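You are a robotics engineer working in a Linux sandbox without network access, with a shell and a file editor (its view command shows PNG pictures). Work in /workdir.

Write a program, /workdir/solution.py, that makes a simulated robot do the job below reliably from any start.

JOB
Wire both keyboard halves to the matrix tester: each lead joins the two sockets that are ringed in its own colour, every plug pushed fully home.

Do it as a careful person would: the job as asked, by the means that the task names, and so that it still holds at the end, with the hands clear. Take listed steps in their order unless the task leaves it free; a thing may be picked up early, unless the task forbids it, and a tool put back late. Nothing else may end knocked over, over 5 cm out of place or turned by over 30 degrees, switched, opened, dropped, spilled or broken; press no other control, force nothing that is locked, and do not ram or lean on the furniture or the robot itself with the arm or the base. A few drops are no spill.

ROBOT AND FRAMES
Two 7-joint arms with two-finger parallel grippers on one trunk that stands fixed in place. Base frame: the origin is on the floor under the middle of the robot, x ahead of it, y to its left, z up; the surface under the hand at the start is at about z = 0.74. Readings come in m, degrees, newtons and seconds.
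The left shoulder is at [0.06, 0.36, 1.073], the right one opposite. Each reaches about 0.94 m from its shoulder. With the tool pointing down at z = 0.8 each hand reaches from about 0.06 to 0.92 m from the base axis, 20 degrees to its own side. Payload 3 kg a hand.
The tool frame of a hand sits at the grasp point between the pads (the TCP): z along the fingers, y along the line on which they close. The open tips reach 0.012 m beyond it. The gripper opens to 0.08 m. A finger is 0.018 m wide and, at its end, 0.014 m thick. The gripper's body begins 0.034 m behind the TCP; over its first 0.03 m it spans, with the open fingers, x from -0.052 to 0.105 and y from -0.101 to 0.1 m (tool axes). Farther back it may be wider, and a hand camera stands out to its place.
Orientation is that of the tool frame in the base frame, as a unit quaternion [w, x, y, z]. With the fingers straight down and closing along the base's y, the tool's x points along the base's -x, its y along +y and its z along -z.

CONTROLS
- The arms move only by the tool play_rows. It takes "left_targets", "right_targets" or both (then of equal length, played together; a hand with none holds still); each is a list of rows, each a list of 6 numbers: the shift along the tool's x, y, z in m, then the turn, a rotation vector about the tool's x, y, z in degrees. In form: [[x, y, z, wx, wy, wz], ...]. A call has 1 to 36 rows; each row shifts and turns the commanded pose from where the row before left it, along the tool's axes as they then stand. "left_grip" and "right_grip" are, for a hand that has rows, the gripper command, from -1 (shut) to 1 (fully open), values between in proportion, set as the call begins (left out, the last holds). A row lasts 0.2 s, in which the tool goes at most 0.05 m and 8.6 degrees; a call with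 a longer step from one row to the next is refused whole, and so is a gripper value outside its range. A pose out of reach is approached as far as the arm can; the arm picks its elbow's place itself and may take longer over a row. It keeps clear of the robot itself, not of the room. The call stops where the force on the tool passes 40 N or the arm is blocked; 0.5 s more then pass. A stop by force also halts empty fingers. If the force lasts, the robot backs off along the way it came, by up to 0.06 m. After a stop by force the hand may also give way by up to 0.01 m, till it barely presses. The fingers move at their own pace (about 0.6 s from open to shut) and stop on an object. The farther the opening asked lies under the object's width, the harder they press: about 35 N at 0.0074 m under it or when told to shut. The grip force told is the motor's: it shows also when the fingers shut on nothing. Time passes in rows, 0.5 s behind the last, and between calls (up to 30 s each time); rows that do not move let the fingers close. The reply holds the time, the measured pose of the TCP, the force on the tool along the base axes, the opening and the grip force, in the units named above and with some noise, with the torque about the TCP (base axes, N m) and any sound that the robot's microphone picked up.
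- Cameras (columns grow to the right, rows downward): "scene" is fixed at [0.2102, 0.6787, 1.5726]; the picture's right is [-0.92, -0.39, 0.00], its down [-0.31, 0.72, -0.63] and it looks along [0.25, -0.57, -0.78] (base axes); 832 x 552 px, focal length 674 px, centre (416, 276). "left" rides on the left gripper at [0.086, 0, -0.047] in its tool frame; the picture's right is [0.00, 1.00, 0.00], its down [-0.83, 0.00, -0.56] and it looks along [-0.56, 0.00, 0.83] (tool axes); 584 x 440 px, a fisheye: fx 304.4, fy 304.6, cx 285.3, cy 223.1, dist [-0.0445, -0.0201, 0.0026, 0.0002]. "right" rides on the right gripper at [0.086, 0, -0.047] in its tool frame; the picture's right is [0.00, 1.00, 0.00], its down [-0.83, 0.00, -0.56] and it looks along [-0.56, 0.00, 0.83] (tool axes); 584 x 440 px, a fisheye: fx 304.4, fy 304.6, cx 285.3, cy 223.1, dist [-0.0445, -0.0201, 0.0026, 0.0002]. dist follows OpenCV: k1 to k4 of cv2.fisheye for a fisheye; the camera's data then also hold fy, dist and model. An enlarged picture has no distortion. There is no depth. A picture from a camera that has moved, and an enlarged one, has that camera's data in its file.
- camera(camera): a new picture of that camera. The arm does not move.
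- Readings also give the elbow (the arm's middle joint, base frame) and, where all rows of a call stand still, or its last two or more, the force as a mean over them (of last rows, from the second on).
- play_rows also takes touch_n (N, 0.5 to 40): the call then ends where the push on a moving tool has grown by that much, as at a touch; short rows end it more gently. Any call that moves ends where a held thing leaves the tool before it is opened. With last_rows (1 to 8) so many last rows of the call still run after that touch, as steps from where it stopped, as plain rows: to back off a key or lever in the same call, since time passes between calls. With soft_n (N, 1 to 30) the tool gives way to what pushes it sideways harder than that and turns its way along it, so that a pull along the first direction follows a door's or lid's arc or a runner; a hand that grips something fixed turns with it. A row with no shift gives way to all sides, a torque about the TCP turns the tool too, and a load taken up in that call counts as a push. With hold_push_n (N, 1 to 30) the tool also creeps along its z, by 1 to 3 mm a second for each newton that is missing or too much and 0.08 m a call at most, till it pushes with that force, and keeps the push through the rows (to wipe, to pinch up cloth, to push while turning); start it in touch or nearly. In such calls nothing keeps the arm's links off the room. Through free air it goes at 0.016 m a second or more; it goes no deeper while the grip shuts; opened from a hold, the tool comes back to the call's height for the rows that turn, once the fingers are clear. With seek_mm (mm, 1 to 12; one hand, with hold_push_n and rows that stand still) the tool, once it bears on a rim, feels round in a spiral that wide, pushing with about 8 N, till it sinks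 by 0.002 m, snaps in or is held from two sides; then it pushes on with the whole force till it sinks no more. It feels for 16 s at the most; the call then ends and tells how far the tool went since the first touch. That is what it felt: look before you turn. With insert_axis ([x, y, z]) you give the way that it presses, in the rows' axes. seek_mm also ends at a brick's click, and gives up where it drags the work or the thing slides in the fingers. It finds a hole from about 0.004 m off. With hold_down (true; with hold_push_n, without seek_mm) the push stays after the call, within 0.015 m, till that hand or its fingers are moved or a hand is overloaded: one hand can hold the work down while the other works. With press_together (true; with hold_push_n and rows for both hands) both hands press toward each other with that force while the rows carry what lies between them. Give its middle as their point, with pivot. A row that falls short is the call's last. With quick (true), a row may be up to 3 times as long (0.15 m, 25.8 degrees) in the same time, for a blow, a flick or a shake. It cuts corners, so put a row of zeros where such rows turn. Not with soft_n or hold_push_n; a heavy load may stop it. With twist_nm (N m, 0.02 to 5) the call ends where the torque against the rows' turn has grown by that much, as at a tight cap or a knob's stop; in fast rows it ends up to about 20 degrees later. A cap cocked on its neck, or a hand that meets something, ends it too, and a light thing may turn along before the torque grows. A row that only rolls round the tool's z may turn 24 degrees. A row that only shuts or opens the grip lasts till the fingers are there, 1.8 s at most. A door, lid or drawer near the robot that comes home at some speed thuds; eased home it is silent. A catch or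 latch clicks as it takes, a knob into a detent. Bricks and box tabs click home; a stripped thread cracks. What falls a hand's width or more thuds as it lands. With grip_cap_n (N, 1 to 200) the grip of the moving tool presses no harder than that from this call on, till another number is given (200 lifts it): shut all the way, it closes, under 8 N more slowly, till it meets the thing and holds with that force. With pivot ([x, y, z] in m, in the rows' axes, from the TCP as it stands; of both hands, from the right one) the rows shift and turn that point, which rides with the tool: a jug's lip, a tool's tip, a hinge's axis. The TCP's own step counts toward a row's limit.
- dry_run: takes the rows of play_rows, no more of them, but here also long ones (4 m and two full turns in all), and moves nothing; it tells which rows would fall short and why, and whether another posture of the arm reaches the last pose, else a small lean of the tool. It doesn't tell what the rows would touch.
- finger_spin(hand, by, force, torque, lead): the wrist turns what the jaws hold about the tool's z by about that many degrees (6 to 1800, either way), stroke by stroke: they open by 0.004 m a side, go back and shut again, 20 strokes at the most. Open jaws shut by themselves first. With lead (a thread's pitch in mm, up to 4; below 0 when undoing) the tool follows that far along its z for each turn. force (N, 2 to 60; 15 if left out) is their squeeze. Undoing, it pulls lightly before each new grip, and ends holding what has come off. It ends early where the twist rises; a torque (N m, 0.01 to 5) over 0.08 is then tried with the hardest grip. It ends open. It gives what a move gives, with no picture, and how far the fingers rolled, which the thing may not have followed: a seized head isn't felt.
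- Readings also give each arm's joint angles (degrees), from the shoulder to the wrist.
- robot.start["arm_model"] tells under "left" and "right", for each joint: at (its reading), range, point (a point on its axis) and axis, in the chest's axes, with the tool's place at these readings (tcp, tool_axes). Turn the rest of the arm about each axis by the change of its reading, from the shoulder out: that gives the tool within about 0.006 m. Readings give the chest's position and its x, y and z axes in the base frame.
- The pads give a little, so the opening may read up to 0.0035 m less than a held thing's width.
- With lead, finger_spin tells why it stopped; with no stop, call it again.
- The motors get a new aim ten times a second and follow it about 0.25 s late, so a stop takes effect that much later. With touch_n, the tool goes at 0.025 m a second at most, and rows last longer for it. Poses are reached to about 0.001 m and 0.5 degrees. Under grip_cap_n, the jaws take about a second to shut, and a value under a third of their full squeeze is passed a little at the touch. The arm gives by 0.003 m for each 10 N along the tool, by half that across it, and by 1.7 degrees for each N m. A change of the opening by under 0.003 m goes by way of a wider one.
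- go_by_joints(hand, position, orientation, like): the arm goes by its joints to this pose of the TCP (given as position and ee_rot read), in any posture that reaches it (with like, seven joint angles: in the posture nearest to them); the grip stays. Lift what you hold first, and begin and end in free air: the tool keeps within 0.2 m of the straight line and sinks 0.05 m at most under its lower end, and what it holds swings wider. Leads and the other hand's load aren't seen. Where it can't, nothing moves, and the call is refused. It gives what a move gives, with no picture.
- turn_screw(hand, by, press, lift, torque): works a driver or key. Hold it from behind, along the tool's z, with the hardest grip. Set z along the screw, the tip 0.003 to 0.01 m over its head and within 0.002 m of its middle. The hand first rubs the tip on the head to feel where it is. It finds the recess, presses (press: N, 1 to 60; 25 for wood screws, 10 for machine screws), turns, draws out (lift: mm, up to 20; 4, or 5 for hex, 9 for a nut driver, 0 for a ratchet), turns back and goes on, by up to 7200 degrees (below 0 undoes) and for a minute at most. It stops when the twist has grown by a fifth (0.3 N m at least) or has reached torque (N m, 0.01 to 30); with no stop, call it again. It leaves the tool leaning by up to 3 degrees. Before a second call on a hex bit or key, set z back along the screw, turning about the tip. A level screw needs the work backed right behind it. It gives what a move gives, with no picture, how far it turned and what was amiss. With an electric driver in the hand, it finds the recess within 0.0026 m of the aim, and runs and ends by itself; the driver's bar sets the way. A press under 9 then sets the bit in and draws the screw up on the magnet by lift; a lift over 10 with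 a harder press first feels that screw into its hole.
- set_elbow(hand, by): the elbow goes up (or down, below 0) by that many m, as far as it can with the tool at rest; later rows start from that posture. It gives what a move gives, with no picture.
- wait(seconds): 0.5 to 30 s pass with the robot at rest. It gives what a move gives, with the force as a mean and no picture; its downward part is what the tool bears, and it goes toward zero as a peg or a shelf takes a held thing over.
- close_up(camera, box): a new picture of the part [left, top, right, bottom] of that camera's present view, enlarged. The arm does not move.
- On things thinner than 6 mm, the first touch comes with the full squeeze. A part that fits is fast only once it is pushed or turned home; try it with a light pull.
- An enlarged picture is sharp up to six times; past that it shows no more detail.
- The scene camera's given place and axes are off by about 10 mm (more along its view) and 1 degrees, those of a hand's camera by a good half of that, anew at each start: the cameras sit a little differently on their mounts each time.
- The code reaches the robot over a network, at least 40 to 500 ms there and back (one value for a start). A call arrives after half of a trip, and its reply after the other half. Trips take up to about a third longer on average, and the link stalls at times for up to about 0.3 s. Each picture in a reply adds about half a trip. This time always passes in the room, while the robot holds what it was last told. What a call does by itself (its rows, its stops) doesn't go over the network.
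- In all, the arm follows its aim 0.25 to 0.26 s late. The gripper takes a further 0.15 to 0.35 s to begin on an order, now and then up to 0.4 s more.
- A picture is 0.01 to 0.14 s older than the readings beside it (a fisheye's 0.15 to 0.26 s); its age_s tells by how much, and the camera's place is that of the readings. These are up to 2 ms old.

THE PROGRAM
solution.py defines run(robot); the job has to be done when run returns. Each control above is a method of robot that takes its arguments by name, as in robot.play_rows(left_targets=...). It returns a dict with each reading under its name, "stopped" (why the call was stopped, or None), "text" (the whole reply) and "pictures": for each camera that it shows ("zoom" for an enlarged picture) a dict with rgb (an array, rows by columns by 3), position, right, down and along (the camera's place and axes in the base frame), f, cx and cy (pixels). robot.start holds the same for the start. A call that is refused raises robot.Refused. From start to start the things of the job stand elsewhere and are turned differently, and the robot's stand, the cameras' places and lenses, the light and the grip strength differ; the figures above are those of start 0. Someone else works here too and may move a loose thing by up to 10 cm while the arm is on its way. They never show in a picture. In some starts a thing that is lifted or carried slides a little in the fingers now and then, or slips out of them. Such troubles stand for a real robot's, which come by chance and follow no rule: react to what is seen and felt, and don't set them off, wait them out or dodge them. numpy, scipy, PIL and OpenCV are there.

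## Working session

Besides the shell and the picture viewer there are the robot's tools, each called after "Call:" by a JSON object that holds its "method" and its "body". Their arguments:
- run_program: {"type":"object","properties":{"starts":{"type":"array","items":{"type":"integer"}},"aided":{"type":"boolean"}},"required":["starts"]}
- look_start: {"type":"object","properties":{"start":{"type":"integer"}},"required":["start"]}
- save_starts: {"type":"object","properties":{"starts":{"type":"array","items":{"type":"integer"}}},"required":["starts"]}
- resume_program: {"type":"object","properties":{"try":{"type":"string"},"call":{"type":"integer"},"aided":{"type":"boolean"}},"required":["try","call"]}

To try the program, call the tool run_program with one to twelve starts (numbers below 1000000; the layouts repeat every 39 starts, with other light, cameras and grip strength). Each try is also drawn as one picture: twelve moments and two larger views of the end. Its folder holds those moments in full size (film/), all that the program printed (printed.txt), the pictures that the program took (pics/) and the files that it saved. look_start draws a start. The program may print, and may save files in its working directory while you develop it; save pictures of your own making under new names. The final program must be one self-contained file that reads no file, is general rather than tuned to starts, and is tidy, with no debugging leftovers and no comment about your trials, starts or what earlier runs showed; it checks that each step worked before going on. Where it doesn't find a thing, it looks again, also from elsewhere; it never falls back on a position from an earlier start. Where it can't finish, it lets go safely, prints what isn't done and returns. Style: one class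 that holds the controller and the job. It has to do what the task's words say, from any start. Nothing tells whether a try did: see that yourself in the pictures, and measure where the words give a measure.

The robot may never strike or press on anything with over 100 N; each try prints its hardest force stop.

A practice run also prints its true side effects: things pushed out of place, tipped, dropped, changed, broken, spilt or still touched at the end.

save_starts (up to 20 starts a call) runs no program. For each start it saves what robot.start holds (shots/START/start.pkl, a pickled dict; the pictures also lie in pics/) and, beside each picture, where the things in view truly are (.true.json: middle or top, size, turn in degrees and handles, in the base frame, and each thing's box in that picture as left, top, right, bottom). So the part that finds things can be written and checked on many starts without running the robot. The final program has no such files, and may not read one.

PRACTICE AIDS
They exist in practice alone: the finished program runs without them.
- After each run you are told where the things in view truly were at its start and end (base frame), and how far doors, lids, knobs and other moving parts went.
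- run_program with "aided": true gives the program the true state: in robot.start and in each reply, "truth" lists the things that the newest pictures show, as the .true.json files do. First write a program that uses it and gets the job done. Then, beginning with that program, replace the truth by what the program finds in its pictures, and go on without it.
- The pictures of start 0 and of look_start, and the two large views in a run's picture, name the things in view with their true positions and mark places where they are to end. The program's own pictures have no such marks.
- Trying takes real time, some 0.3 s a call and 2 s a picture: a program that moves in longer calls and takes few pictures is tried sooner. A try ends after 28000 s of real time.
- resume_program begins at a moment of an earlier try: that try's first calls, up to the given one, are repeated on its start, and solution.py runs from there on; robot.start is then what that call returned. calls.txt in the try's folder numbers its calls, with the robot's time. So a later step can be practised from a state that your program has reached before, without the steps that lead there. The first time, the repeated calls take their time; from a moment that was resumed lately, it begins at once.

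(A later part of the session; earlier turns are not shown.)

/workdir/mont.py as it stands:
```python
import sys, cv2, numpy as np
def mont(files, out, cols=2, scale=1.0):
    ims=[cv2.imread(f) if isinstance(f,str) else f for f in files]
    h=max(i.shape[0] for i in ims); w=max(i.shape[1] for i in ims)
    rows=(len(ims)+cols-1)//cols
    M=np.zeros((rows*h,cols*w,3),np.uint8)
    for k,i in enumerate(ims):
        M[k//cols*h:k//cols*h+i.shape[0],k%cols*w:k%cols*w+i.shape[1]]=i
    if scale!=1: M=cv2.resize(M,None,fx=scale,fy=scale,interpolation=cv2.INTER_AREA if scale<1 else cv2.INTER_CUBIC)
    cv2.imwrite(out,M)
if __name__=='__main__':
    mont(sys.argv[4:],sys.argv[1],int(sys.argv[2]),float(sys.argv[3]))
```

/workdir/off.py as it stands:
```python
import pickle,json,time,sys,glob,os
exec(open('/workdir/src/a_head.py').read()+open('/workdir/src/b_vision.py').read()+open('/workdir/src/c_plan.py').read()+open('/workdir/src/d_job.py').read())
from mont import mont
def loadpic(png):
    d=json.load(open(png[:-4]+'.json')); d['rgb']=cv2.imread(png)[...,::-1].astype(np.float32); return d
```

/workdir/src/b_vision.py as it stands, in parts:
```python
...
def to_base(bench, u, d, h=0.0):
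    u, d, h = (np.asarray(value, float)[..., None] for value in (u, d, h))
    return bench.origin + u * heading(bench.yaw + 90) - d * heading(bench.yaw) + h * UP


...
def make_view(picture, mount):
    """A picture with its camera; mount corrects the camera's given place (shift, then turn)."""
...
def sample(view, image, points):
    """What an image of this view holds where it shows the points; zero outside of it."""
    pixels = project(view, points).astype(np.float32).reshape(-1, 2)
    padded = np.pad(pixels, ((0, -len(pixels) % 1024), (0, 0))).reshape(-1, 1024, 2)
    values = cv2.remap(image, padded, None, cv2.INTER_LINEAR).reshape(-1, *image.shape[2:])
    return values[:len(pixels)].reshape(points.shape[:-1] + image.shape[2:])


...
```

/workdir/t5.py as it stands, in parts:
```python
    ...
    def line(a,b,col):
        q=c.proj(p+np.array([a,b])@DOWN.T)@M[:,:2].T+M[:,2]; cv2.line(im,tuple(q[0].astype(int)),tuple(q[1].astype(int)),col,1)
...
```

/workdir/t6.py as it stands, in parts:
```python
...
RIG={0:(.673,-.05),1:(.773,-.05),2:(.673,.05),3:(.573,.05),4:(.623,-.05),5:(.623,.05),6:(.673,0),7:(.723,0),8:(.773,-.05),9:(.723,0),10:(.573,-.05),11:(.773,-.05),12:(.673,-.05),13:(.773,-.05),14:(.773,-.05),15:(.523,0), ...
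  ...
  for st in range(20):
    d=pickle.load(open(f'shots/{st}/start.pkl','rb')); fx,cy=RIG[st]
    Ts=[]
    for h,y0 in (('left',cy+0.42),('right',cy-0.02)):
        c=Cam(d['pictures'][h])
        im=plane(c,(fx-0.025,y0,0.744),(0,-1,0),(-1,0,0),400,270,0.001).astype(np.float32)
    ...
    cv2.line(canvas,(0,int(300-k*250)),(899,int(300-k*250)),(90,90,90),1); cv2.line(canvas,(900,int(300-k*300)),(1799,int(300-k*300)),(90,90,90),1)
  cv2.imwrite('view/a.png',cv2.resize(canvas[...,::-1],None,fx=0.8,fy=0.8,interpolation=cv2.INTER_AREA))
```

Call:
{"method": "run_program", "body": {"starts": [0,2,12], "aided": true}}

```text
start 0: the program crashed; ended at 438 s after 283 calls; force stops 1, the hardest at 40 N; side effects: none; picture: runs/007_start0/film.png
truly, at the start (base frame, m): red lead middle [0.518, 0.162, 0.743]; red plug middle [0.514, -0.013, 0.746], turned -2.0 degrees; red plug middle [0.523, 0.337, 0.746], turned -2.0 degrees; orange lead middle [0.41, 0.226, 0.743]; orange plug middle [0.43, 0.052, 0.746], turned 6.0 degrees; orange plug middle [0.39, 0.4, 0.746], turned 6.0 degrees; yellow lead middle [0.633, 0.187, 0.743]; yellow plug middle [0.65, 0.013, 0.746], turned 5.0 degrees; yellow plug middle [0.617, 0.361, 0.746], turned 5.0 degrees; green lead middle [0.579, 0.19, 0.743]; green plug middle [0.594, 0.016, 0.746], turned 2.0 degrees; green plug middle [0.563, 0.364, 0.746], turned 5.0 degrees; blue lead middle [0.57, -0.359, 0.743]; blue plug middle [0.606, -0.188, 0.746], turned -12.0 degrees; blue plug middle [0.533, -0.531, 0.746], turned -12.0 degrees; purple lead middle [0.421, -0.221, 0.743]
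truly, at the end (base frame, m): red lead middle [0.51, 0.166, 0.743]; red plug middle [0.502, -0.007, 0.746], turned -8.0 degrees; red plug middle [0.527, 0.338, 0.746], turned -14.0 degrees; orange lead middle [0.41, 0.226, 0.743]; orange plug middle [0.43, 0.052, 0.746], turned 6.0 degrees; orange plug middle [0.39, 0.4, 0.746], turned 6.0 degrees; yellow lead middle [0.575, 0.086, 0.758]; yellow plug middle [0.662, 0.008, 0.778], turned -125.0 degrees; yellow plug middle [0.662, 0.158, 0.778], turned 34.0 degrees; green lead middle [0.531, 0.097, 0.755]; green plug middle [0.447, -0.05, 0.748], turned -144.0 degrees; green plug middle [0.662, 0.193, 0.778], turned -89.0 degrees; blue lead middle [0.469, -0.193, 0.743]; blue plug middle [0.467, -0.364, 0.746], turned 92.0 degrees; blue plug middle [0.546, -0.057, 0.746], turned 114.0 degrees; purple lead middle [0.421, -0.221, 0.743]
the plug does not go in
the plug did not go home
no plug can be taken
no plug can be taken
the plug can't be taken as it was planned
the plug can't be taken as it was planned
the plug did not go home
the right hand did not get there: stopped in row 16 (right hand): the arm was blocked; the commanded pose is now the measured one
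Traceback (most recent call last):
  File "solution.py", line 908, in run
    _run(robot)
    ~~~~^^^^^^^
  File "solution.py", line 820, in run
    Wiring(robot).work()
    ~~~~~~~~~~~~~~~~~~^^
  File "solution.py", line 809, in work
    self.use(None)
    ~~~~~~~~^^^^^^
  File "solution.py", line 569, in use
    self.move(other, PARKED * [1, side, 1, 1, 1, 1])
    ~~~~~~~~~^^^^^^^^^^^^^^^^^^^^^^^^^^^^^^^^^^^^^^^
  File "solution.py", line 546, in move
    raise Setback(f"the {hand} hand did not get there: {self.readings['stopped']}")
<run_path>.Setback: the right hand did not get there: stopped in row 6 (right hand): the arm was blocked; the commanded pose is now the measured one

start 2: the program crashed; ended at 3 s after 1 calls; force stops 1, the hardest at 40 N; side effects: none; picture: runs/007_start2/film.png
truly, at the start (base frame, m): red lead middle [0.561, 0.163, 0.743]; red plug middle [0.613, -0.004, 0.746], turned 18.0 degrees; red plug middle [0.509, 0.33, 0.746], turned 17.0 degrees; orange lead middle [0.425, 0.252, 0.743]; orange plug middle [0.436, 0.077, 0.746], turned 3.0 degrees; orange plug middle [0.414, 0.427, 0.746], turned 3.0 degrees; yellow lead middle [0.594, 0.271, 0.743]; yellow plug middle [0.551, 0.101, 0.746], turned -101.0 degrees; yellow plug middle [0.636, 0.44, 0.746], turned -14.0 degrees; green lead middle [0.447, 0.321, 0.743]; green plug middle [0.471, 0.148, 0.746], turned 8.0 degrees; green plug middle [0.423, 0.495, 0.746], turned 8.0 degrees; blue lead middle [0.584, -0.165, 0.743]; blue plug middle [0.533, 0.002, 0.746], turned 17.0 degrees; blue plug middle [0.635, -0.333, 0.746], turned 16.0 degrees; purple lead middle [0.458, -0.104, 0.743]
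truly, at the end (base frame, m): red lead middle [0.561, 0.163, 0.743]; red plug middle [0.613, -0.004, 0.746], turned 18.0 degrees; red plug middle [0.509, 0.33, 0.746], turned 17.0 degrees; orange lead middle [0.425, 0.252, 0.743]; orange plug middle [0.436, 0.077, 0.746], turned 3.0 degrees; orange plug middle [0.414, 0.427, 0.746], turned 3.0 degrees; yellow lead middle [0.594, 0.271, 0.743]; yellow plug middle [0.551, 0.101, 0.746], turned -101.0 degrees; yellow plug middle [0.636, 0.44, 0.746], turned -14.0 degrees; green lead middle [0.447, 0.321, 0.743]; green plug middle [0.471, 0.148, 0.746], turned 8.0 degrees; green plug middle [0.423, 0.495, 0.746], turned 8.0 degrees; blue lead middle [0.584, -0.165, 0.743]; blue plug middle [0.533, 0.002, 0.746], turned 17.0 degrees; blue plug middle [0.635, -0.333, 0.746], turned 16.0 degrees; purple lead middle [0.458, -0.104, 0.743]
Traceback (most recent call last):
  File "solution.py", line 908, in run
    _run(robot)
    ~~~~^^^^^^^
  File "solution.py", line 820, in run
    Wiring(robot).work()
    ~~~~~~~~~~~~~~~~~~^^
  File "solution.py", line 797, in work
    self.find_sockets()
    ~~~~~~~~~~~~~~~~~^^
  File "solution.py", line 875, in g
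    r = f(*a, **k)
  File "solution.py", line 589, in find_sockets
    self.use(hand)
    ~~~~~~~~^^^^^^
  File "solution.py", line 569, in use
    self.move(other, PARKED * [1, side, 1, 1, 1, 1])
    ~~~~~~~~~^^^^^^^^^^^^^^^^^^^^^^^^^^^^^^^^^^^^^^^
  File "solution.py", line 546, in move
    raise Setback(f"the {hand} hand did not get there: {self.readings['stopped']}")
<run_path>.Setback: the right hand did not get there: stopped in row 9 (right hand): the force on the tool passed its limit at 40 N (the readings are from after the stop); the commanded pose is now the measured one

start 12: the program ran to its end; ended at 823 s after 553 calls; force stops 1, the hardest at 40 N; side effects: none; picture: runs/007_start12/film.png
truly, at the start (base frame, m): red lead middle [0.603, 0.187, 0.743]; red plug middle [0.597, 0.012, 0.746], turned -2.0 degrees; red plug middle [0.609, 0.361, 0.746], turned -2.0 degrees; orange lead middle [0.428, 0.251, 0.743]; orange plug middle [0.407, 0.077, 0.746], turned -11.0 degrees; orange plug middle [0.433, 0.426, 0.746], turned 1.0 degrees; yellow lead middle [0.541, 0.161, 0.743]; yellow plug middle [0.521, -0.013, 0.746], turned -7.0 degrees; yellow plug middle [0.56, 0.335, 0.746], turned -7.0 degrees; green lead middle [0.462, 0.159, 0.743]; green plug middle [0.423, -0.012, 0.746], turned -13.0 degrees; green plug middle [0.502, 0.329, 0.746], turned -13.0 degrees; blue lead middle [0.567, -0.374, 0.743]; blue plug middle [0.512, -0.208, 0.746], turned 18.0 degrees; blue plug middle [0.622, -0.54, 0.746], turned 18.0 degrees; purple lead middle [0.448, -0.376, 0.743]
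truly, at the end (base frame, m): red lead middle [0.575, 0.161, 0.757]; red plug middle [0.662, 0.08, 0.778], turned -90.0 degrees; red plug middle [0.661, 0.23, 0.778], turned 5.0 degrees; orange lead middle [0.587, 0.154, 0.765]; orange plug middle [0.662, 0.044, 0.778], turned -91.0 degrees; orange plug middle [0.662, 0.266, 0.778], turned -42.0 degrees; yellow lead middle [0.575, 0.087, 0.759]; yellow plug middle [0.662, 0.158, 0.778], turned 91.0 degrees; yellow plug middle [0.662, 0.008, 0.778], turned 68.0 degrees; green lead middle [0.43, 0.105, 0.745]; green plug middle [0.531, 0.196, 0.75], turned -90.0 degrees; green plug middle [0.438, -0.055, 0.746], turned 178.0 degrees; blue lead middle [0.587, -0.185, 0.758]; blue plug middle [0.662, -0.072, 0.778], turned -89.0 degrees; blue plug middle [0.658, -0.294, 0.778], turned -121.0 degrees; purple lead middle [0.574, -0.18, 0.76]
the plug does not go in
the plug can't be taken as it was planned
the plug does not go in
the plug did not go home
the plug can't be taken as it was planned
the plug did not go home
no plug can be taken
no plug can be taken
```

```bash
cd /workdir; tail -1 runs/007_start12/log.txt; head -5 runs/007_start2/log.txt; grep -v "^  #" runs/007_start12/log.txt | cut -c1-330 | grep -v clutter | head -90
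```

```text
END real 1884
> find_sockets
  #1 t=3/2 r 9 rows (0.4282 -0.4494 1.0744 0.1144 -0.1144 0.2293) err [ 8.2 20.6 -5.6  0.1 -0.1  0.2] F [-1.0, 2.4, 1.6] w 0.0801 stopped in row 9 (right hand): the force on the tool passed its limit at 40 N (the readings are from after the stop); the commanded pose is now the measured one 
!! find_sockets the right hand did not get there: stopped in row 9 (right hand): the force on the tool passed its limit at 40 N (the readings are from after the stop); the commanded pose is now the measured one
Traceback (most recent call last):
  File "solution.py", line 908, in run
> find_sockets
> calibrate_hand left {origin=(0.6715 -0.0600 0.7400) yaw=0} (0.3150 0.2790 0.2430 0.2070 0.1290 0.0930 0.0570 0.0210)
< calibrate_hand [{origin=(0.6739 -0.0497 0.7405) yaw=-0.08258}, [[(109.3 56.8 18.3), (104.1 58.6 27.2), (119.1 61.4 19.5)...], [(89.1 25.0 21.8), (86.3 27.6 25.2), (93.9 26.2 23.6)...], [(22.0 65.4 33.5), (24.7 65.0 35.4), (24.0 69.8 36.2)...]...]] cpu 4.7
> calibrate_hand right {origin=(0.6735 -0.0540 0.7400) yaw=0} (-0.0210 -0.0570 -0.0930 -0.1290 -0.2070 -0.2430 -0.2790 -0.3150)
< calibrate_hand [{origin=(0.6733 -0.0521 0.7398) yaw=-0.1395}, [[(27.2 57.0 105.2), (28.3 52.0 92.6), (25.4 55.5 102.8)...], [(63.9 40.9 92.4), (57.3 38.5 81.7), (62.2 40.0 91.4)...], [(127.5 76.4 95.5), (114.4 70.5 86.9), (124.5 74.4 92.8)...]...]] cpu 5.6
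> survey left 0.2
> choose {} [{hand=left u=0.315 centre=(0.6744 0.2653 0.7785) seated=False colour=1}, {hand=left u=0.279 centre=(0.6743 0.2293 0.7785) seated=False colour=0}, {hand=left u=0.243 centre=(0.6743 0.1933 0.7785) seated=False colour=3}...]
< choose [{hand=left pose=(0.6104 0.3563 0.7533 88.5 0.0000 0.0000) plug={colour=0 middle=(0.6104 0.3583 0.7461) yaw=88.5 climb=0 match=0.9953} socket={hand=left u=0.279 centre=(0.6743 0.2293 0.7785) seated=False colour=0} pitch=0 cost=3.894 landing={cost=1.1 point=(0.5639 -0.1002 0.7461) yaw=79.79}}, {hand=left pose=(0.5614 0.3
> pick {hand=left pose=(0.6104 0.3563 0.7533 88.5 0.0000 0.0000) plug={colour=0 middle=(0.6104 0.3583 0.7461) yaw=88.5 climb=0 match=0.9953} socket={hand=left u=0.279 centre=(0.6743 0.2293 0.7785) seated=False colour=0} pitch=0 cost=3.894 landing={cost=1.1 point=(0.5639 -0.1002 0.7461) yaw=79.79}}
     truth [([0.597, 0.012, 0.746], 90), ([0.609, 0.361, 0.746], 90)]
    fit {colour=0 middle=(0.6100 0.3585 0.7461) yaw=88.5 climb=0 match=1}
     truth [([0.597, 0.012, 0.746], 90), ([0.609, 0.361, 0.746], 90)]
    fit {colour=0 middle=(0.6100 0.3587 0.7465) yaw=88.5 climb=-7 match=1}
< pick {colour=0 nose=(-0.0153 -0.0000 0.0081) pitch=5.215} cpu 0.8
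> carry left {colour=0 nose=(-0.0153 -0.0000 0.0081) pitch=5.215} {hand=left u=0.279 centre=(0.6743 0.2293 0.7785) seated=False colour=0} {cost=1.1 point=(0.5639 -0.1002 0.7461) yaw=79.79}
> insert left {colour=0 nose=(-0.0153 -0.0000 0.0081) pitch=5.215} {hand=left u=0.279 centre=(0.6743 0.2293 0.7785) seated=False colour=0}
     truth [([0.528, -0.05, 0.746], 90), ([0.629, 0.23, 0.779], 98)]
    ring None
     truth [([0.528, -0.05, 0.746], 90), ([0.627, 0.229, 0.779], 98)]
    ring None
     truth [([0.528, -0.05, 0.746], 90), ([0.629, 0.23, 0.779], 98)]
    ring None
> press_home left (0.6584 0.2294 0.7831 -0.2079 5.2 0.0000) {hand=left u=0.279 centre=(0.6743 0.2293 0.7785) seated=False colour=0}
> survey left 0.2
     truth [([0.528, -0.05, 0.746], 90), ([0.661, 0.23, 0.778], 91)]
> choose {} [{hand=left u=0.129 centre=(0.6741 0.0793 0.7785) seated=False colour=0}]
< choose [{hand=left pose=(0.5290 -0.0474 0.7533 -91.0 0.0000 0.0000) plug={colour=0 middle=(0.5289 -0.0494 0.7461) yaw=-91 climb=0 match=0.8992} socket={hand=left u=0.129 centre=(0.6741 0.0793 0.7785) seated=False colour=0} pitch=0 cost=4.162 landing=None}] cpu 0.2
> pick {hand=left pose=(0.5290 -0.0474 0.7533 -91.0 0.0000 0.0000) plug={colour=0 middle=(0.5289 -0.0494 0.7461) yaw=-91 climb=0 match=0.8992} socket={hand=left u=0.129 centre=(0.6741 0.0793 0.7785) seated=False colour=0} pitch=0 cost=4.162 landing=None}
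     truth [([0.528, -0.05, 0.746], 90), ([0.661, 0.23, 0.778], 91)]
    fit {colour=0 middle=(0.5289 -0.0476 0.7461) yaw=-92.5 climb=0 match=0.998}
     truth [([0.528, -0.05, 0.746], 90), ([0.661, 0.23, 0.778], 91)]
    fit {colour=0 middle=(0.5288 -0.0499 0.7423) yaw=-92.5 climb=3 match=0.9995}
< pick {colour=0 nose=(-0.0160 0.0000 0.0095) pitch=-3.076} cpu 0.9
> carry left {colour=0 nose=(-0.0160 0.0000 0.0095) pitch=-3.076} {hand=left u=0.129 centre=(0.6741 0.0793 0.7785) seated=False colour=0} None
> insert left {colour=0 nose=(-0.0160 0.0000 0.0095) pitch=-3.076} {hand=left u=0.129 centre=(0.6741 0.0793 0.7785) seated=False colour=0}
     truth [([0.625, 0.078, 0.782], 87), ([0.661, 0.23, 0.778], 91)]
    ring None
     truth [([0.625, 0.079, 0.782], 87), ([0.661, 0.23, 0.778], 91)]
    ring None
     truth [([0.625, 0.08, 0.781], 87), ([0.661, 0.23, 0.778], 91)]
    ring None
> press_home left (0.6586 0.0794 0.7868 -0.2079 -3.1 0.0000) {hand=left u=0.129 centre=(0.6741 0.0793 0.7785) seated=False colour=0}
> survey left 0.2
     truth [([0.662, 0.08, 0.778], 89), ([0.661, 0.23, 0.778], 91)]
> choose {} [{hand=left u=0.315 centre=(0.6744 0.2653 0.7785) seated=False colour=1}, {hand=left u=0.243 centre=(0.6743 0.1933 0.7785) seated=False colour=3}, {hand=left u=0.207 centre=(0.6742 0.1573 0.7785) seated=False colour=2}...]
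< choose [{hand=left pose=(0.5611 0.3293 0.7533 84.0 0.0000 0.0000) plug={colour=2 middle=(0.5613 0.3313 0.7461) yaw=84 climb=0 match=0.9981} socket={hand=left u=0.057 centre=(0.6740 0.0073 0.7785) seated=False colour=2} pitch=0 cost=5.327 landing={cost=0.03217 point=(0.5776 0.3394 0.7461) yaw=-82.21}}, {hand=left pose=(0.5233 -
> pick {hand=left pose=(0.5611 0.3293 0.7533 84.0 0.0000 0.0000) plug={colour=2 middle=(0.5613 0.3313 0.7461) yaw=84 climb=0 match=0.9981} socket={hand=left u=0.057 centre=(0.6740 0.0073 0.7785) seated=False colour=2} pitch=0 cost=5.327 landing={cost=0.03217 point=(0.5776 0.3394 0.7461) yaw=-82.21}}
     truth [([0.522, -0.012, 0.746], 90), ([0.56, 0.335, 0.746], 90)]
    fit {colour=2 middle=(0.5609 0.3317 0.7461) yaw=84 climb=0 match=1}
     truth [([0.522, -0.012, 0.746], 90), ([0.56, 0.335, 0.746], 90)]
    fit {colour=2 middle=(0.5610 0.3326 0.7453) yaw=84 climb=0 match=1}
< pick {colour=2 nose=(-0.0148 0.0000 0.0070) pitch=-0.247} cpu 0.9
> carry left {colour=2 nose=(-0.0148 0.0000 0.0070) pitch=-0.247} {hand=left u=0.057 centre=(0.6740 0.0073 0.7785) seated=False colour=2} {cost=0.03217 point=(0.5776 0.3394 0.7461) yaw=-82.21}
> insert left {colour=2 nose=(-0.0148 0.0000 0.0070) pitch=-0.247} {hand=left u=0.057 centre=(0.6740 0.0073 0.7785) seated=False colour=2}
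     truth [([0.566, 0.283, 0.746], 88), ([0.626, 0.008, 0.779], 91)]
    ring None
> press_home left (0.6592 0.0074 0.7856 -0.2079 -0.2470 0.0000) {hand=left u=0.057 centre=(0.6740 0.0073 0.7785) seated=False colour=2}
> survey left 0.2
     truth [([0.565, 0.282, 0.746], 90), ([0.662, 0.008, 0.778], 90)]
> choose {} [{hand=left u=0.207 centre=(0.6742 0.1573 0.7785) seated=False colour=2}]
< choose [{hand=left pose=(0.5656 0.2764 0.7533 76.0 0.0000 0.0000) plug={colour=2 middle=(0.5661 0.2783 0.7461) yaw=76 climb=0 match=0.9934} socket={hand=left u=0.207 centre=(0.6742 0.1573 0.7785) seated=False colour=2} pitch=0 cost=3.755 landing=None}] cpu 0.2
> pick {hand=left pose=(0.5656 0.2764 0.7533 76.0 0.0000 0.0000) plug={colour=2 middle=(0.5661 0.2783 0.7461) yaw=76 climb=0 match=0.9934} socket={hand=left u=0.207 centre=(0.6742 0.1573 0.7785) seated=False colour=2} pitch=0 cost=3.755 landing=None}
     truth [([0.565, 0.282, 0.746], 90), ([0.662, 0.008, 0.778], 90)]
    fit {colour=2 middle=(0.5661 0.2787 0.7461) yaw=76 climb=0 match=1}
     truth [([0.565, 0.282, 0.746], 90), ([0.662, 0.008, 0.778], 90)]
    fit {colour=2 middle=(0.5660 0.2787 0.7468) yaw=76 climb=-4 match=1}
< pick {colour=2 nose=(-0.0162 0.0000 0.0080) pitch=3.859} cpu 0.9
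> carry left {colour=2 nose=(-0.0162 0.0000 0.0080) pitch=3.859} {hand=left u=0.207 centre=(0.6742 0.1573 0.7785) seated=False colour=2} None
> insert left {colour=2 nose=(-0.0162 0.0000 0.0080) pitch=3.859} {hand=left u=0.207 centre=(0.6742 0.1573 0.7785) seated=False colour=2}
     truth [([0.628, 0.157, 0.778], 94), ([0.662, 0.008, 0.778], 90)]
    ring None
> press_home left (0.6575 0.1574 0.7854 -0.2079 3.9 0.0000) {hand=left u=0.207 centre=(0.6742 0.1573 0.7785) seated=False colour=2}
> survey left 0.2
     truth [([0.662, 0.158, 0.778], 91), ([0.662, 0.008, 0.778], 90)]
> choose {} [{hand=left u=0.315 centre=(0.6744 0.2653 0.7785) seated=False colour=1}, {hand=left u=0.243 centre=(0.6743 0.1933 0.7785) seated=False colour=3}, {hand=left u=0.093 centre=(0.6740 0.0433 0.7785) seated=False colour=1}...]
< choose [{hand=left pose=(0.5014 0.3238 0.7533 76.0 0.0000 0.0000) plug={colour=3 middle=(0.5019 0.3257 0.7461) yaw=76 climb=0 match=0.9985} socket={hand=left u=0.243 centre=(0.6743 0.1933 0.7785) seated=False colour=3} pitch=0 cost=8.462 landing={cost=0 point=(0.4070 -0.0623 0.7461) yaw=49.79}}, {hand=left pose=(0.4252 -0.0070
> pick {hand=left pose=(0.5014 0.3238 0.7533 76.0 0.0000 0.0000) plug={colour=3 middle=(0.5019 0.3257 0.7461) yaw=76 climb=0 match=0.9985} socket={hand=left u=0.243 centre=(0.6743 0.1933 0.7785) seated=False colour=3} pitch=0 cost=8.462 landing={cost=0 point=(0.4070 -0.0623 0.7461) yaw=49.79}}
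     truth [([0.423, -0.012, 0.746], 90), ([0.502, 0.329, 0.746], 90)]
    fit {colour=3 middle=(0.5023 0.3257 0.7461) yaw=76 climb=0 match=1}
     truth [([0.423, -0.012, 0.746], 90), ([0.502, 0.329, 0.746], 90)]
    fit {colour=3 middle=(0.5027 0.3278 0.7432) yaw=76 climb=-3 match=1}
< pick {colour=3 nose=(-0.0149 -0.0000 0.0097) pitch=3.07} cpu 1.0
> carry left {colour=3 nose=(-0.0149 -0.0000 0.0097) pitch=3.07} {hand=left u=0.243 centre=(0.6743 0.1933 0.7785) seated=False colour=3} {cost=0 point=(0.4070 -0.0623 0.7461) yaw=49.79}
> insert left {colour=3 nose=(-0.0149 -0.0000 0.0097) pitch=3.07} {hand=left u=0.243 centre=(0.6743 0.1933 0.7785) seated=False colour=3}
     truth [([0.432, -0.045, 0.746], 90), ([0.626, 0.193, 0.782], 94)]
    ring None
     truth [([0.432, -0.044, 0.746], 90), ([0.625, 0.193, 0.783], 94)]
    ring None
     truth [([0.432, -0.043, 0.746], 90), ([0.627, 0.193, 0.782], 94)]
    ring None
```

View /workdir/runs/007_start12/film.png

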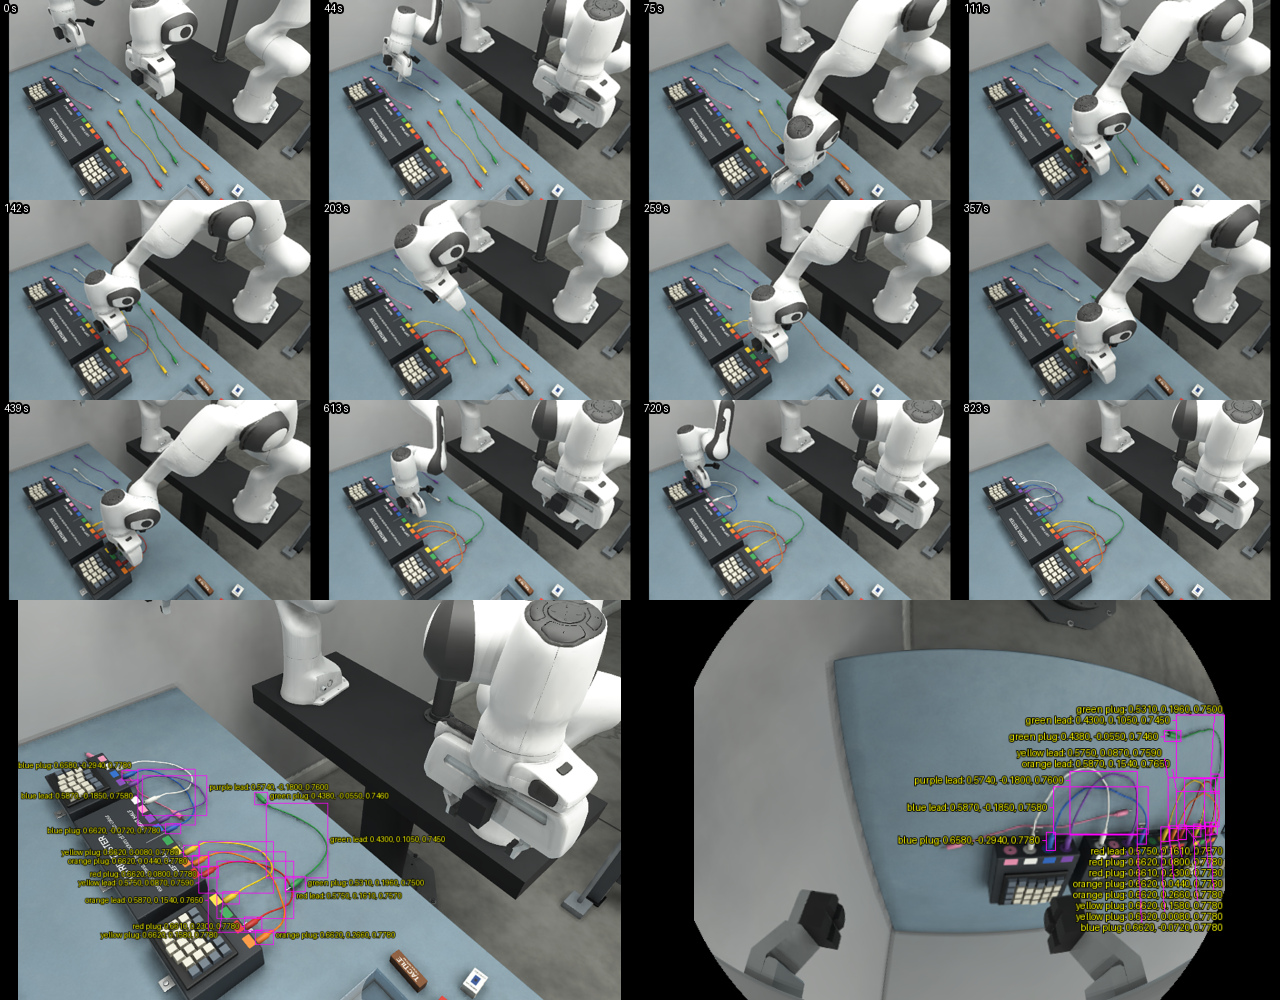

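View /workdir/runs/007_start2/film.png

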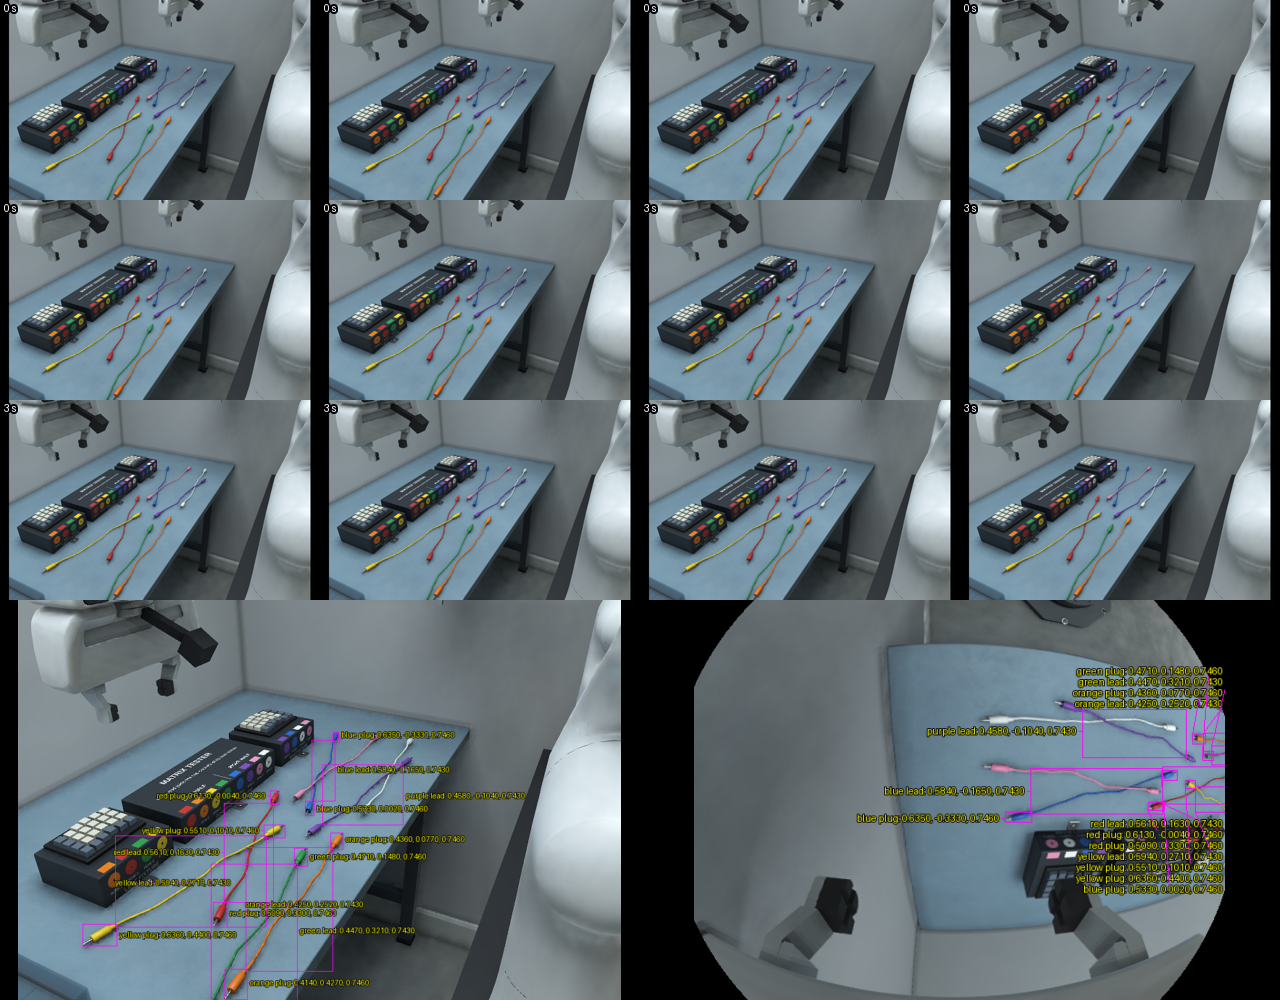

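```bash
cd /workdir && grep -n -B8 -A8 "was blocked" runs/007_start0/log.txt | cut -c1-260 | head -50; grep -n "passed its limit" -B6 runs/007_start12/log.txt runs/007_start0/log.txt | cut -c1-260
cat > t13.py <<'EOF'
from off import *
from t6 import RIG
ims=[]
for st in range(20):
    d=pickle.load(open(f'shots/{st}/start.pkl','rb')); fx,cy=RIG[st]
    p=dict(d['pictures']['right']); v=make_view(p,np.zeros(6)); b=Record(origin=np.array([fx,cy,0.74]),yaw=0)
    P=to_base(b,np.arange(-0.3,-0.8,-0.002)[None],np.arange(-0.3,0.45,0.003)[:,None],0)
    im=np.ascontiguousarray(sample(v,v.rgb,P)[...,::-1])
    for u in (0.5,0.6,0.7): cv2.line(im,(int((u-0.3)*500),0),(int((u-0.3)*500),12),(0,0,255),1)
    cv2.putText(im,'%d %.2f'%(st,cy),(5,20),0,0.5,(0,255,255),1)
    ims.append(im); print(st,d['right_position'],d['right_elbow'],d['left_position'])
mont(ims,'view/a.png',5,1.0)
EOF
python3 t13.py
```

```text
560-     truth []
561-    fit {colour=6 middle=(0.5452 -0.4202 0.7420) yaw=-84 climb=3 match=1}
562-  #269 t=419/820 r 1 rows (0.5445 -0.4189 0.7678 -83.8 0.0853 0.0766) err [-0.3  0.3 -1.   0.2  0.2  0.1] F [-0.8, 1.2, 0.0] w 0.0191  
563-  #270 t=420/821 r 4 rows (0.5450 -0.4193 0.7521 -84.2 -0.2470 -0.0686) err [-0.3 -0.8 -1.2  0.1  0.  -0. ] F [-1.3, -1.2, 2.7] w 0.0189 touch_n=4  
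564-  #271 t=421/823 r 1 rows (0.5450 -0.4191 0.7521 -84.2 -0.2470 -0.0686) err [-0.3 -0.6 -1.2  0.1  0.  -0. ] F [-0.4, 1.0, 0.1] w 0.0108 right_grip=-1.0  
565-< pick {colour=6 nose=(-0.0142 0.0000 0.0094) pitch=-3.247} cpu 1.0
566-> carry right {colour=6 nose=(-0.0142 0.0000 0.0094) pitch=-3.247} {hand=right u=-0.315 centre=(0.6724 -0.3671 0.7770) seated=False colour=6} None
567-  #272 t=422/826 r 2 rows (0.5453 -0.4190 0.7632 -84.2 -0.0851 -0.0768) err [-0.  -0.5 -2.1  0.1  0.2 -0. ] F [0.6, -0.2, -0.1] w 0.0108  
568:  #273 t=426/835 r 19 rows (0.6148 -0.3705 0.8398 -8.8 -2.8 0.0167) err [-7.  -3.6 55.3 -8.6  0.5  0. ] F [0.5, 0.2, 0.2] w 0.0107 stopped in row 16 (right hand): the arm was blocked; the commanded pose is now the measured one 
569:!! carry the right hand did not get there: stopped in row 16 (right hand): the arm was blocked; the commanded pose is now the measured one
570-> let_go
571:  #274 t=426/838 r 8 rows (0.6111 -0.3681 0.8391 -8.6 -2.7 0.1450) err [79.1  2.1 49.3  0.2  0.1  0.1] F [0.5, -0.5, 0.3] w 0.0107 stopped in row 2 (right hand): the arm was blocked (forearm on something outside); the commanded pose is now the measured one
572:  #275 t=428/842 r 3 rows (0.5971 -0.3625 0.8266 -8.0 -2.6 0.0440) err [65.1  7.7 66.8  0.8  0.1  0. ] F [0.6, 0.1, 0.2] w 0.0107 touch_n=4 stopped in row 1 (right hand): the arm was blocked (forearm on something outside); the commanded pose is now the mea
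573-  #276 t=429/845 r 1 rows (0.5972 -0.3629 0.8264 -7.9 -2.6 -0.0677) err [ 0.1 -0.4 -0.2  0.1  0.  -0.1] F [0.9, 0.1, -2.0] w 0.0187 right_grip=-0.525  thud
574:  #277 t=430/847 r 1 rows (0.5965 -0.3619 0.8291 -7.7 -2.6 -0.1768) err [ -0.6   0.6 -10.7   0.3   0.   -0.2] F [0.0, 0.2, -0.4] w 0.0187 stopped in row 1 (right hand): the arm was blocked; the commanded pose is now the measured one 
575-> inspect right
576-  #278 t=432/849 r 8 rows (0.6302 -0.1278 0.8628 -0.2292 -0.0007 0.3438) err [ 1.3 -2.1  0.  -0.  -0.   0.3] F [-0.1, -1.1, 0.1] w 0.0796 right_grip=1.0  
577-  #279 camera {'camera': 'right'}
578-     truth []
579-  #280 t=435/854 r 6 rows (0.6285 -0.3112 0.8615 -0.2292 -0.0007 0.3438) err [ 0.3  0.5 -1.3 -0.  -0.   0.3] F [0.4, -0.1, -0.7] w 0.0796 right_grip=1.0  
580-  #281 camera {'camera': 'right'}
581-     truth []
582-  #282 t=436/858 l 1 rows (0.4219 0.4702 1.0775 -0.2290 -0.2290 -0.1150) err [ 1.9  0.2 -2.5 -0.2 -0.2 -0.1] F [0.1, 0.3, 0.0] w 0.08  
583:  #283 t=438/861 r 9 rows (0.5304 -0.3865 0.9643 -0.1132 0.4580 0.3442) err [ 110.4   83.5 -115.7   -0.1    0.5    0.3] F [-0.2, -0.3, 0.2] w 0.0796 stopped in row 6 (right hand): the arm was blocked; the commanded pose is now the measured one 
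584-Traceback (most recent call last):
585-  File "solution.py", line 908, in run
586-    _run(robot)
587-    ~~~~^^^^^^^
588-  File "solution.py", line 820, in run
589-    Wiring(robot).work()
590-    ~~~~~~~~~~~~~~~~~~^^
591-  File "solution.py", line 809, in work
592-    self.use(None)
593-    ~~~~~~~~^^^^^^
594-  File "solution.py", line 569, in use
595-    self.move(other, PARKED * [1, side, 1, 1, 1, 1])
596-    ~~~~~~~~~^^^^^^^^^^^^^^^^^^^^^^^^^^^^^^^^^^^^^^^
597-  File "solution.py", line 546, in move
598-    raise Setback(f"the {hand} hand did not get there: {self.readings['stopped']}")
599:<run_path>.Setback: the right hand did not get there: stopped in row 6 (right hand): the arm was blocked; the commanded pose is now the measured one
600-
runs/007_start12/log.txt-379-    clutter orange {colour=1 middle=(0.4339 0.4226 0.7461) yaw=90.5 climb=0 match=1} (np.False_, np.False_)
runs/007_start12/log.txt-380-  #205 t=320/590 l 3 rows (0.4359 0.4177 0.7857 90.6 -0.1621 0.0009) err [ 2.  -2.9  2.4  0.1 -0.2  0. ] F [-0.6, -0.6, 0.1] w 0.0195  
runs/007_start12/log.txt-381-  #206 camera {'camera': 'left'}
runs/007_start12/log.txt-382-     truth [([0.396, 0.079, 0.746], 90), ([0.433, 0.426, 0.746], 90)]
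runs/007_start12/log.txt-383-    fit {colour=1 middle=(0.4338 0.4231 0.7453) yaw=90.5 climb=-3 match=1}
runs/007_start12/log.txt-384-  #207 t=321/594 l 1 rows (0.4333 0.4209 0.7654 90.6 -0.1621 0.0009) err [ 1.5 -3.1  1.   0.3 -0.3  0. ] F [0.2, 0.0, 0.5] w 0.0195  
runs/007_start12/log.txt:385:  #208 t=323/595 l 3 rows (0.4332 0.4213 0.7527 90.6 -0.2427 0.0824) err [ 0.8 -2.8  1.   0.4 -0.6  0.1] F [0.5, -0.1, 0.0] w 0.0195 touch_n=4 stopped in row 3 (left hand): the force on the tool passed its limit at 40 N (the readin
--
runs/007_start0/log.txt-518-    clutter pink {colour=6 middle=(0.5365 -0.4084 0.7458) yaw=-101.5 climb=0 match=1} (np.False_, np.False_)
runs/007_start0/log.txt-519-  #245 t=379/732 r 3 rows (0.5363 -0.4063 0.7837 -101.4 0.1210 -0.3951) err [-0.6  0.1  0.7  0.1  0.1 -0.4] F [-0.6, -0.3, -0.2] w 0.0192  
runs/007_start0/log.txt-520-  #246 camera {'camera': 'right'}
runs/007_start0/log.txt-521-     truth []
runs/007_start0/log.txt-522-    fit {colour=6 middle=(0.5364 -0.4088 0.7450) yaw=-101.5 climb=0 match=1}
runs/007_start0/log.txt-523-  #247 t=381/736 r 1 rows (0.5373 -0.4081 0.7658 -101.4 -0.1613 -0.0162) err [-0.1 -1.1  0.1  0.1 -0.  -0.4] F [0.4, 0.6, -0.1] w 0.0192  
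runs/007_start0/log.txt:524:  #248 t=382/738 r 3 rows (0.5369 -0.4059 0.7526 -101.4 -0.1613 -0.0162) err [ 0.  -0.1  0.4  0.2 -0.2 -0.4] F [0.3, -0.7, -1.1] w 0.0193 touch_n=4 stopped in row 3 (right hand): the force on the tool passed its limit at 40 N (the r
0 [0.6023, -0.3139, 1.1059] [0.1323, -0.3554, 1.392] [0.605, 0.1971, 1.0983]
1 [0.6168, -0.2462, 1.1019] [0.1548, -0.3417, 1.386] [0.6268, 0.268, 1.0158]
2 [0.5238, -0.1488, 1.0339] [0.1148, -0.334, 1.3938] [0.5451, 0.376, 1.0913]
3 [0.4061, -0.0614, 1.0675] [0.049, -0.3524, 1.4] [0.5583, 0.3059, 1.0514]
4 [0.536, -0.3442, 1.0778] [0.0723, -0.3604, 1.3968] [0.6656, 0.1876, 1.0099]
5 [0.602, -0.224, 1.0196] [0.1652, -0.337, 1.3774] [0.5931, 0.2458, 1.1072]
6 [0.4639, -0.2568, 1.0846] [0.0084, -0.3561, 1.3944] [0.5834, 0.2822, 1.0953]
7 [0.5295, -0.2126, 1.0072] [0.1127, -0.3424, 1.3938] [0.5654, 0.2962, 1.0802]
8 [0.5913, -0.3185, 1.0671] [0.1282, -0.3529, 1.3907] [0.6328, 0.297, 1.0347]
9 [0.4985, -0.2018, 1.0716] [0.0607, -0.3477, 1.3999] [0.5679, 0.3116, 1.059]
10 [0.5945, -0.3473, 1.0776] [0.128, -0.3583, 1.3909] [0.609, 0.1633, 1.0004]
11 [0.5553, -0.3148, 1.0757] [0.0907, -0.3533, 1.397] [0.5075, 0.2101, 1.0547]
12 [0.5753, -0.2313, 1.0177] [0.1421, -0.3375, 1.3896] [0.5109, 0.1894, 1.0289]
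13 [0.5547, -0.2835, 1.0091] [0.1207, -0.3515, 1.3969] [0.6183, 0.2242, 1.0022]
14 [0.6449, -0.2505, 1.0398] [0.1963, -0.3389, 1.3703] [0.571, 0.2378, 1.0481]
15 [0.636, -0.2313, 1.0796] [0.1786, -0.3347, 1.3773] [0.4772, 0.1942, 0.9993]
16 [0.5905, -0.3089, 1.0658] [0.1304, -0.3539, 1.3914] [0.5296, 0.227, 1.0596]
17 [0.6064, -0.2032, 1.0106] [0.1769, -0.3285, 1.3744] [0.5042, 0.1782, 1.0695]
18 [0.6655, -0.2035, 1.0465] [0.2127, -0.323, 1.3583] [0.525, 0.2116, 1.0009]
19 [0.608, -0.2906, 1.0082] [0.17, -0.3474, 1.3824] [0.5083, 0.1989, 1.0476]
```

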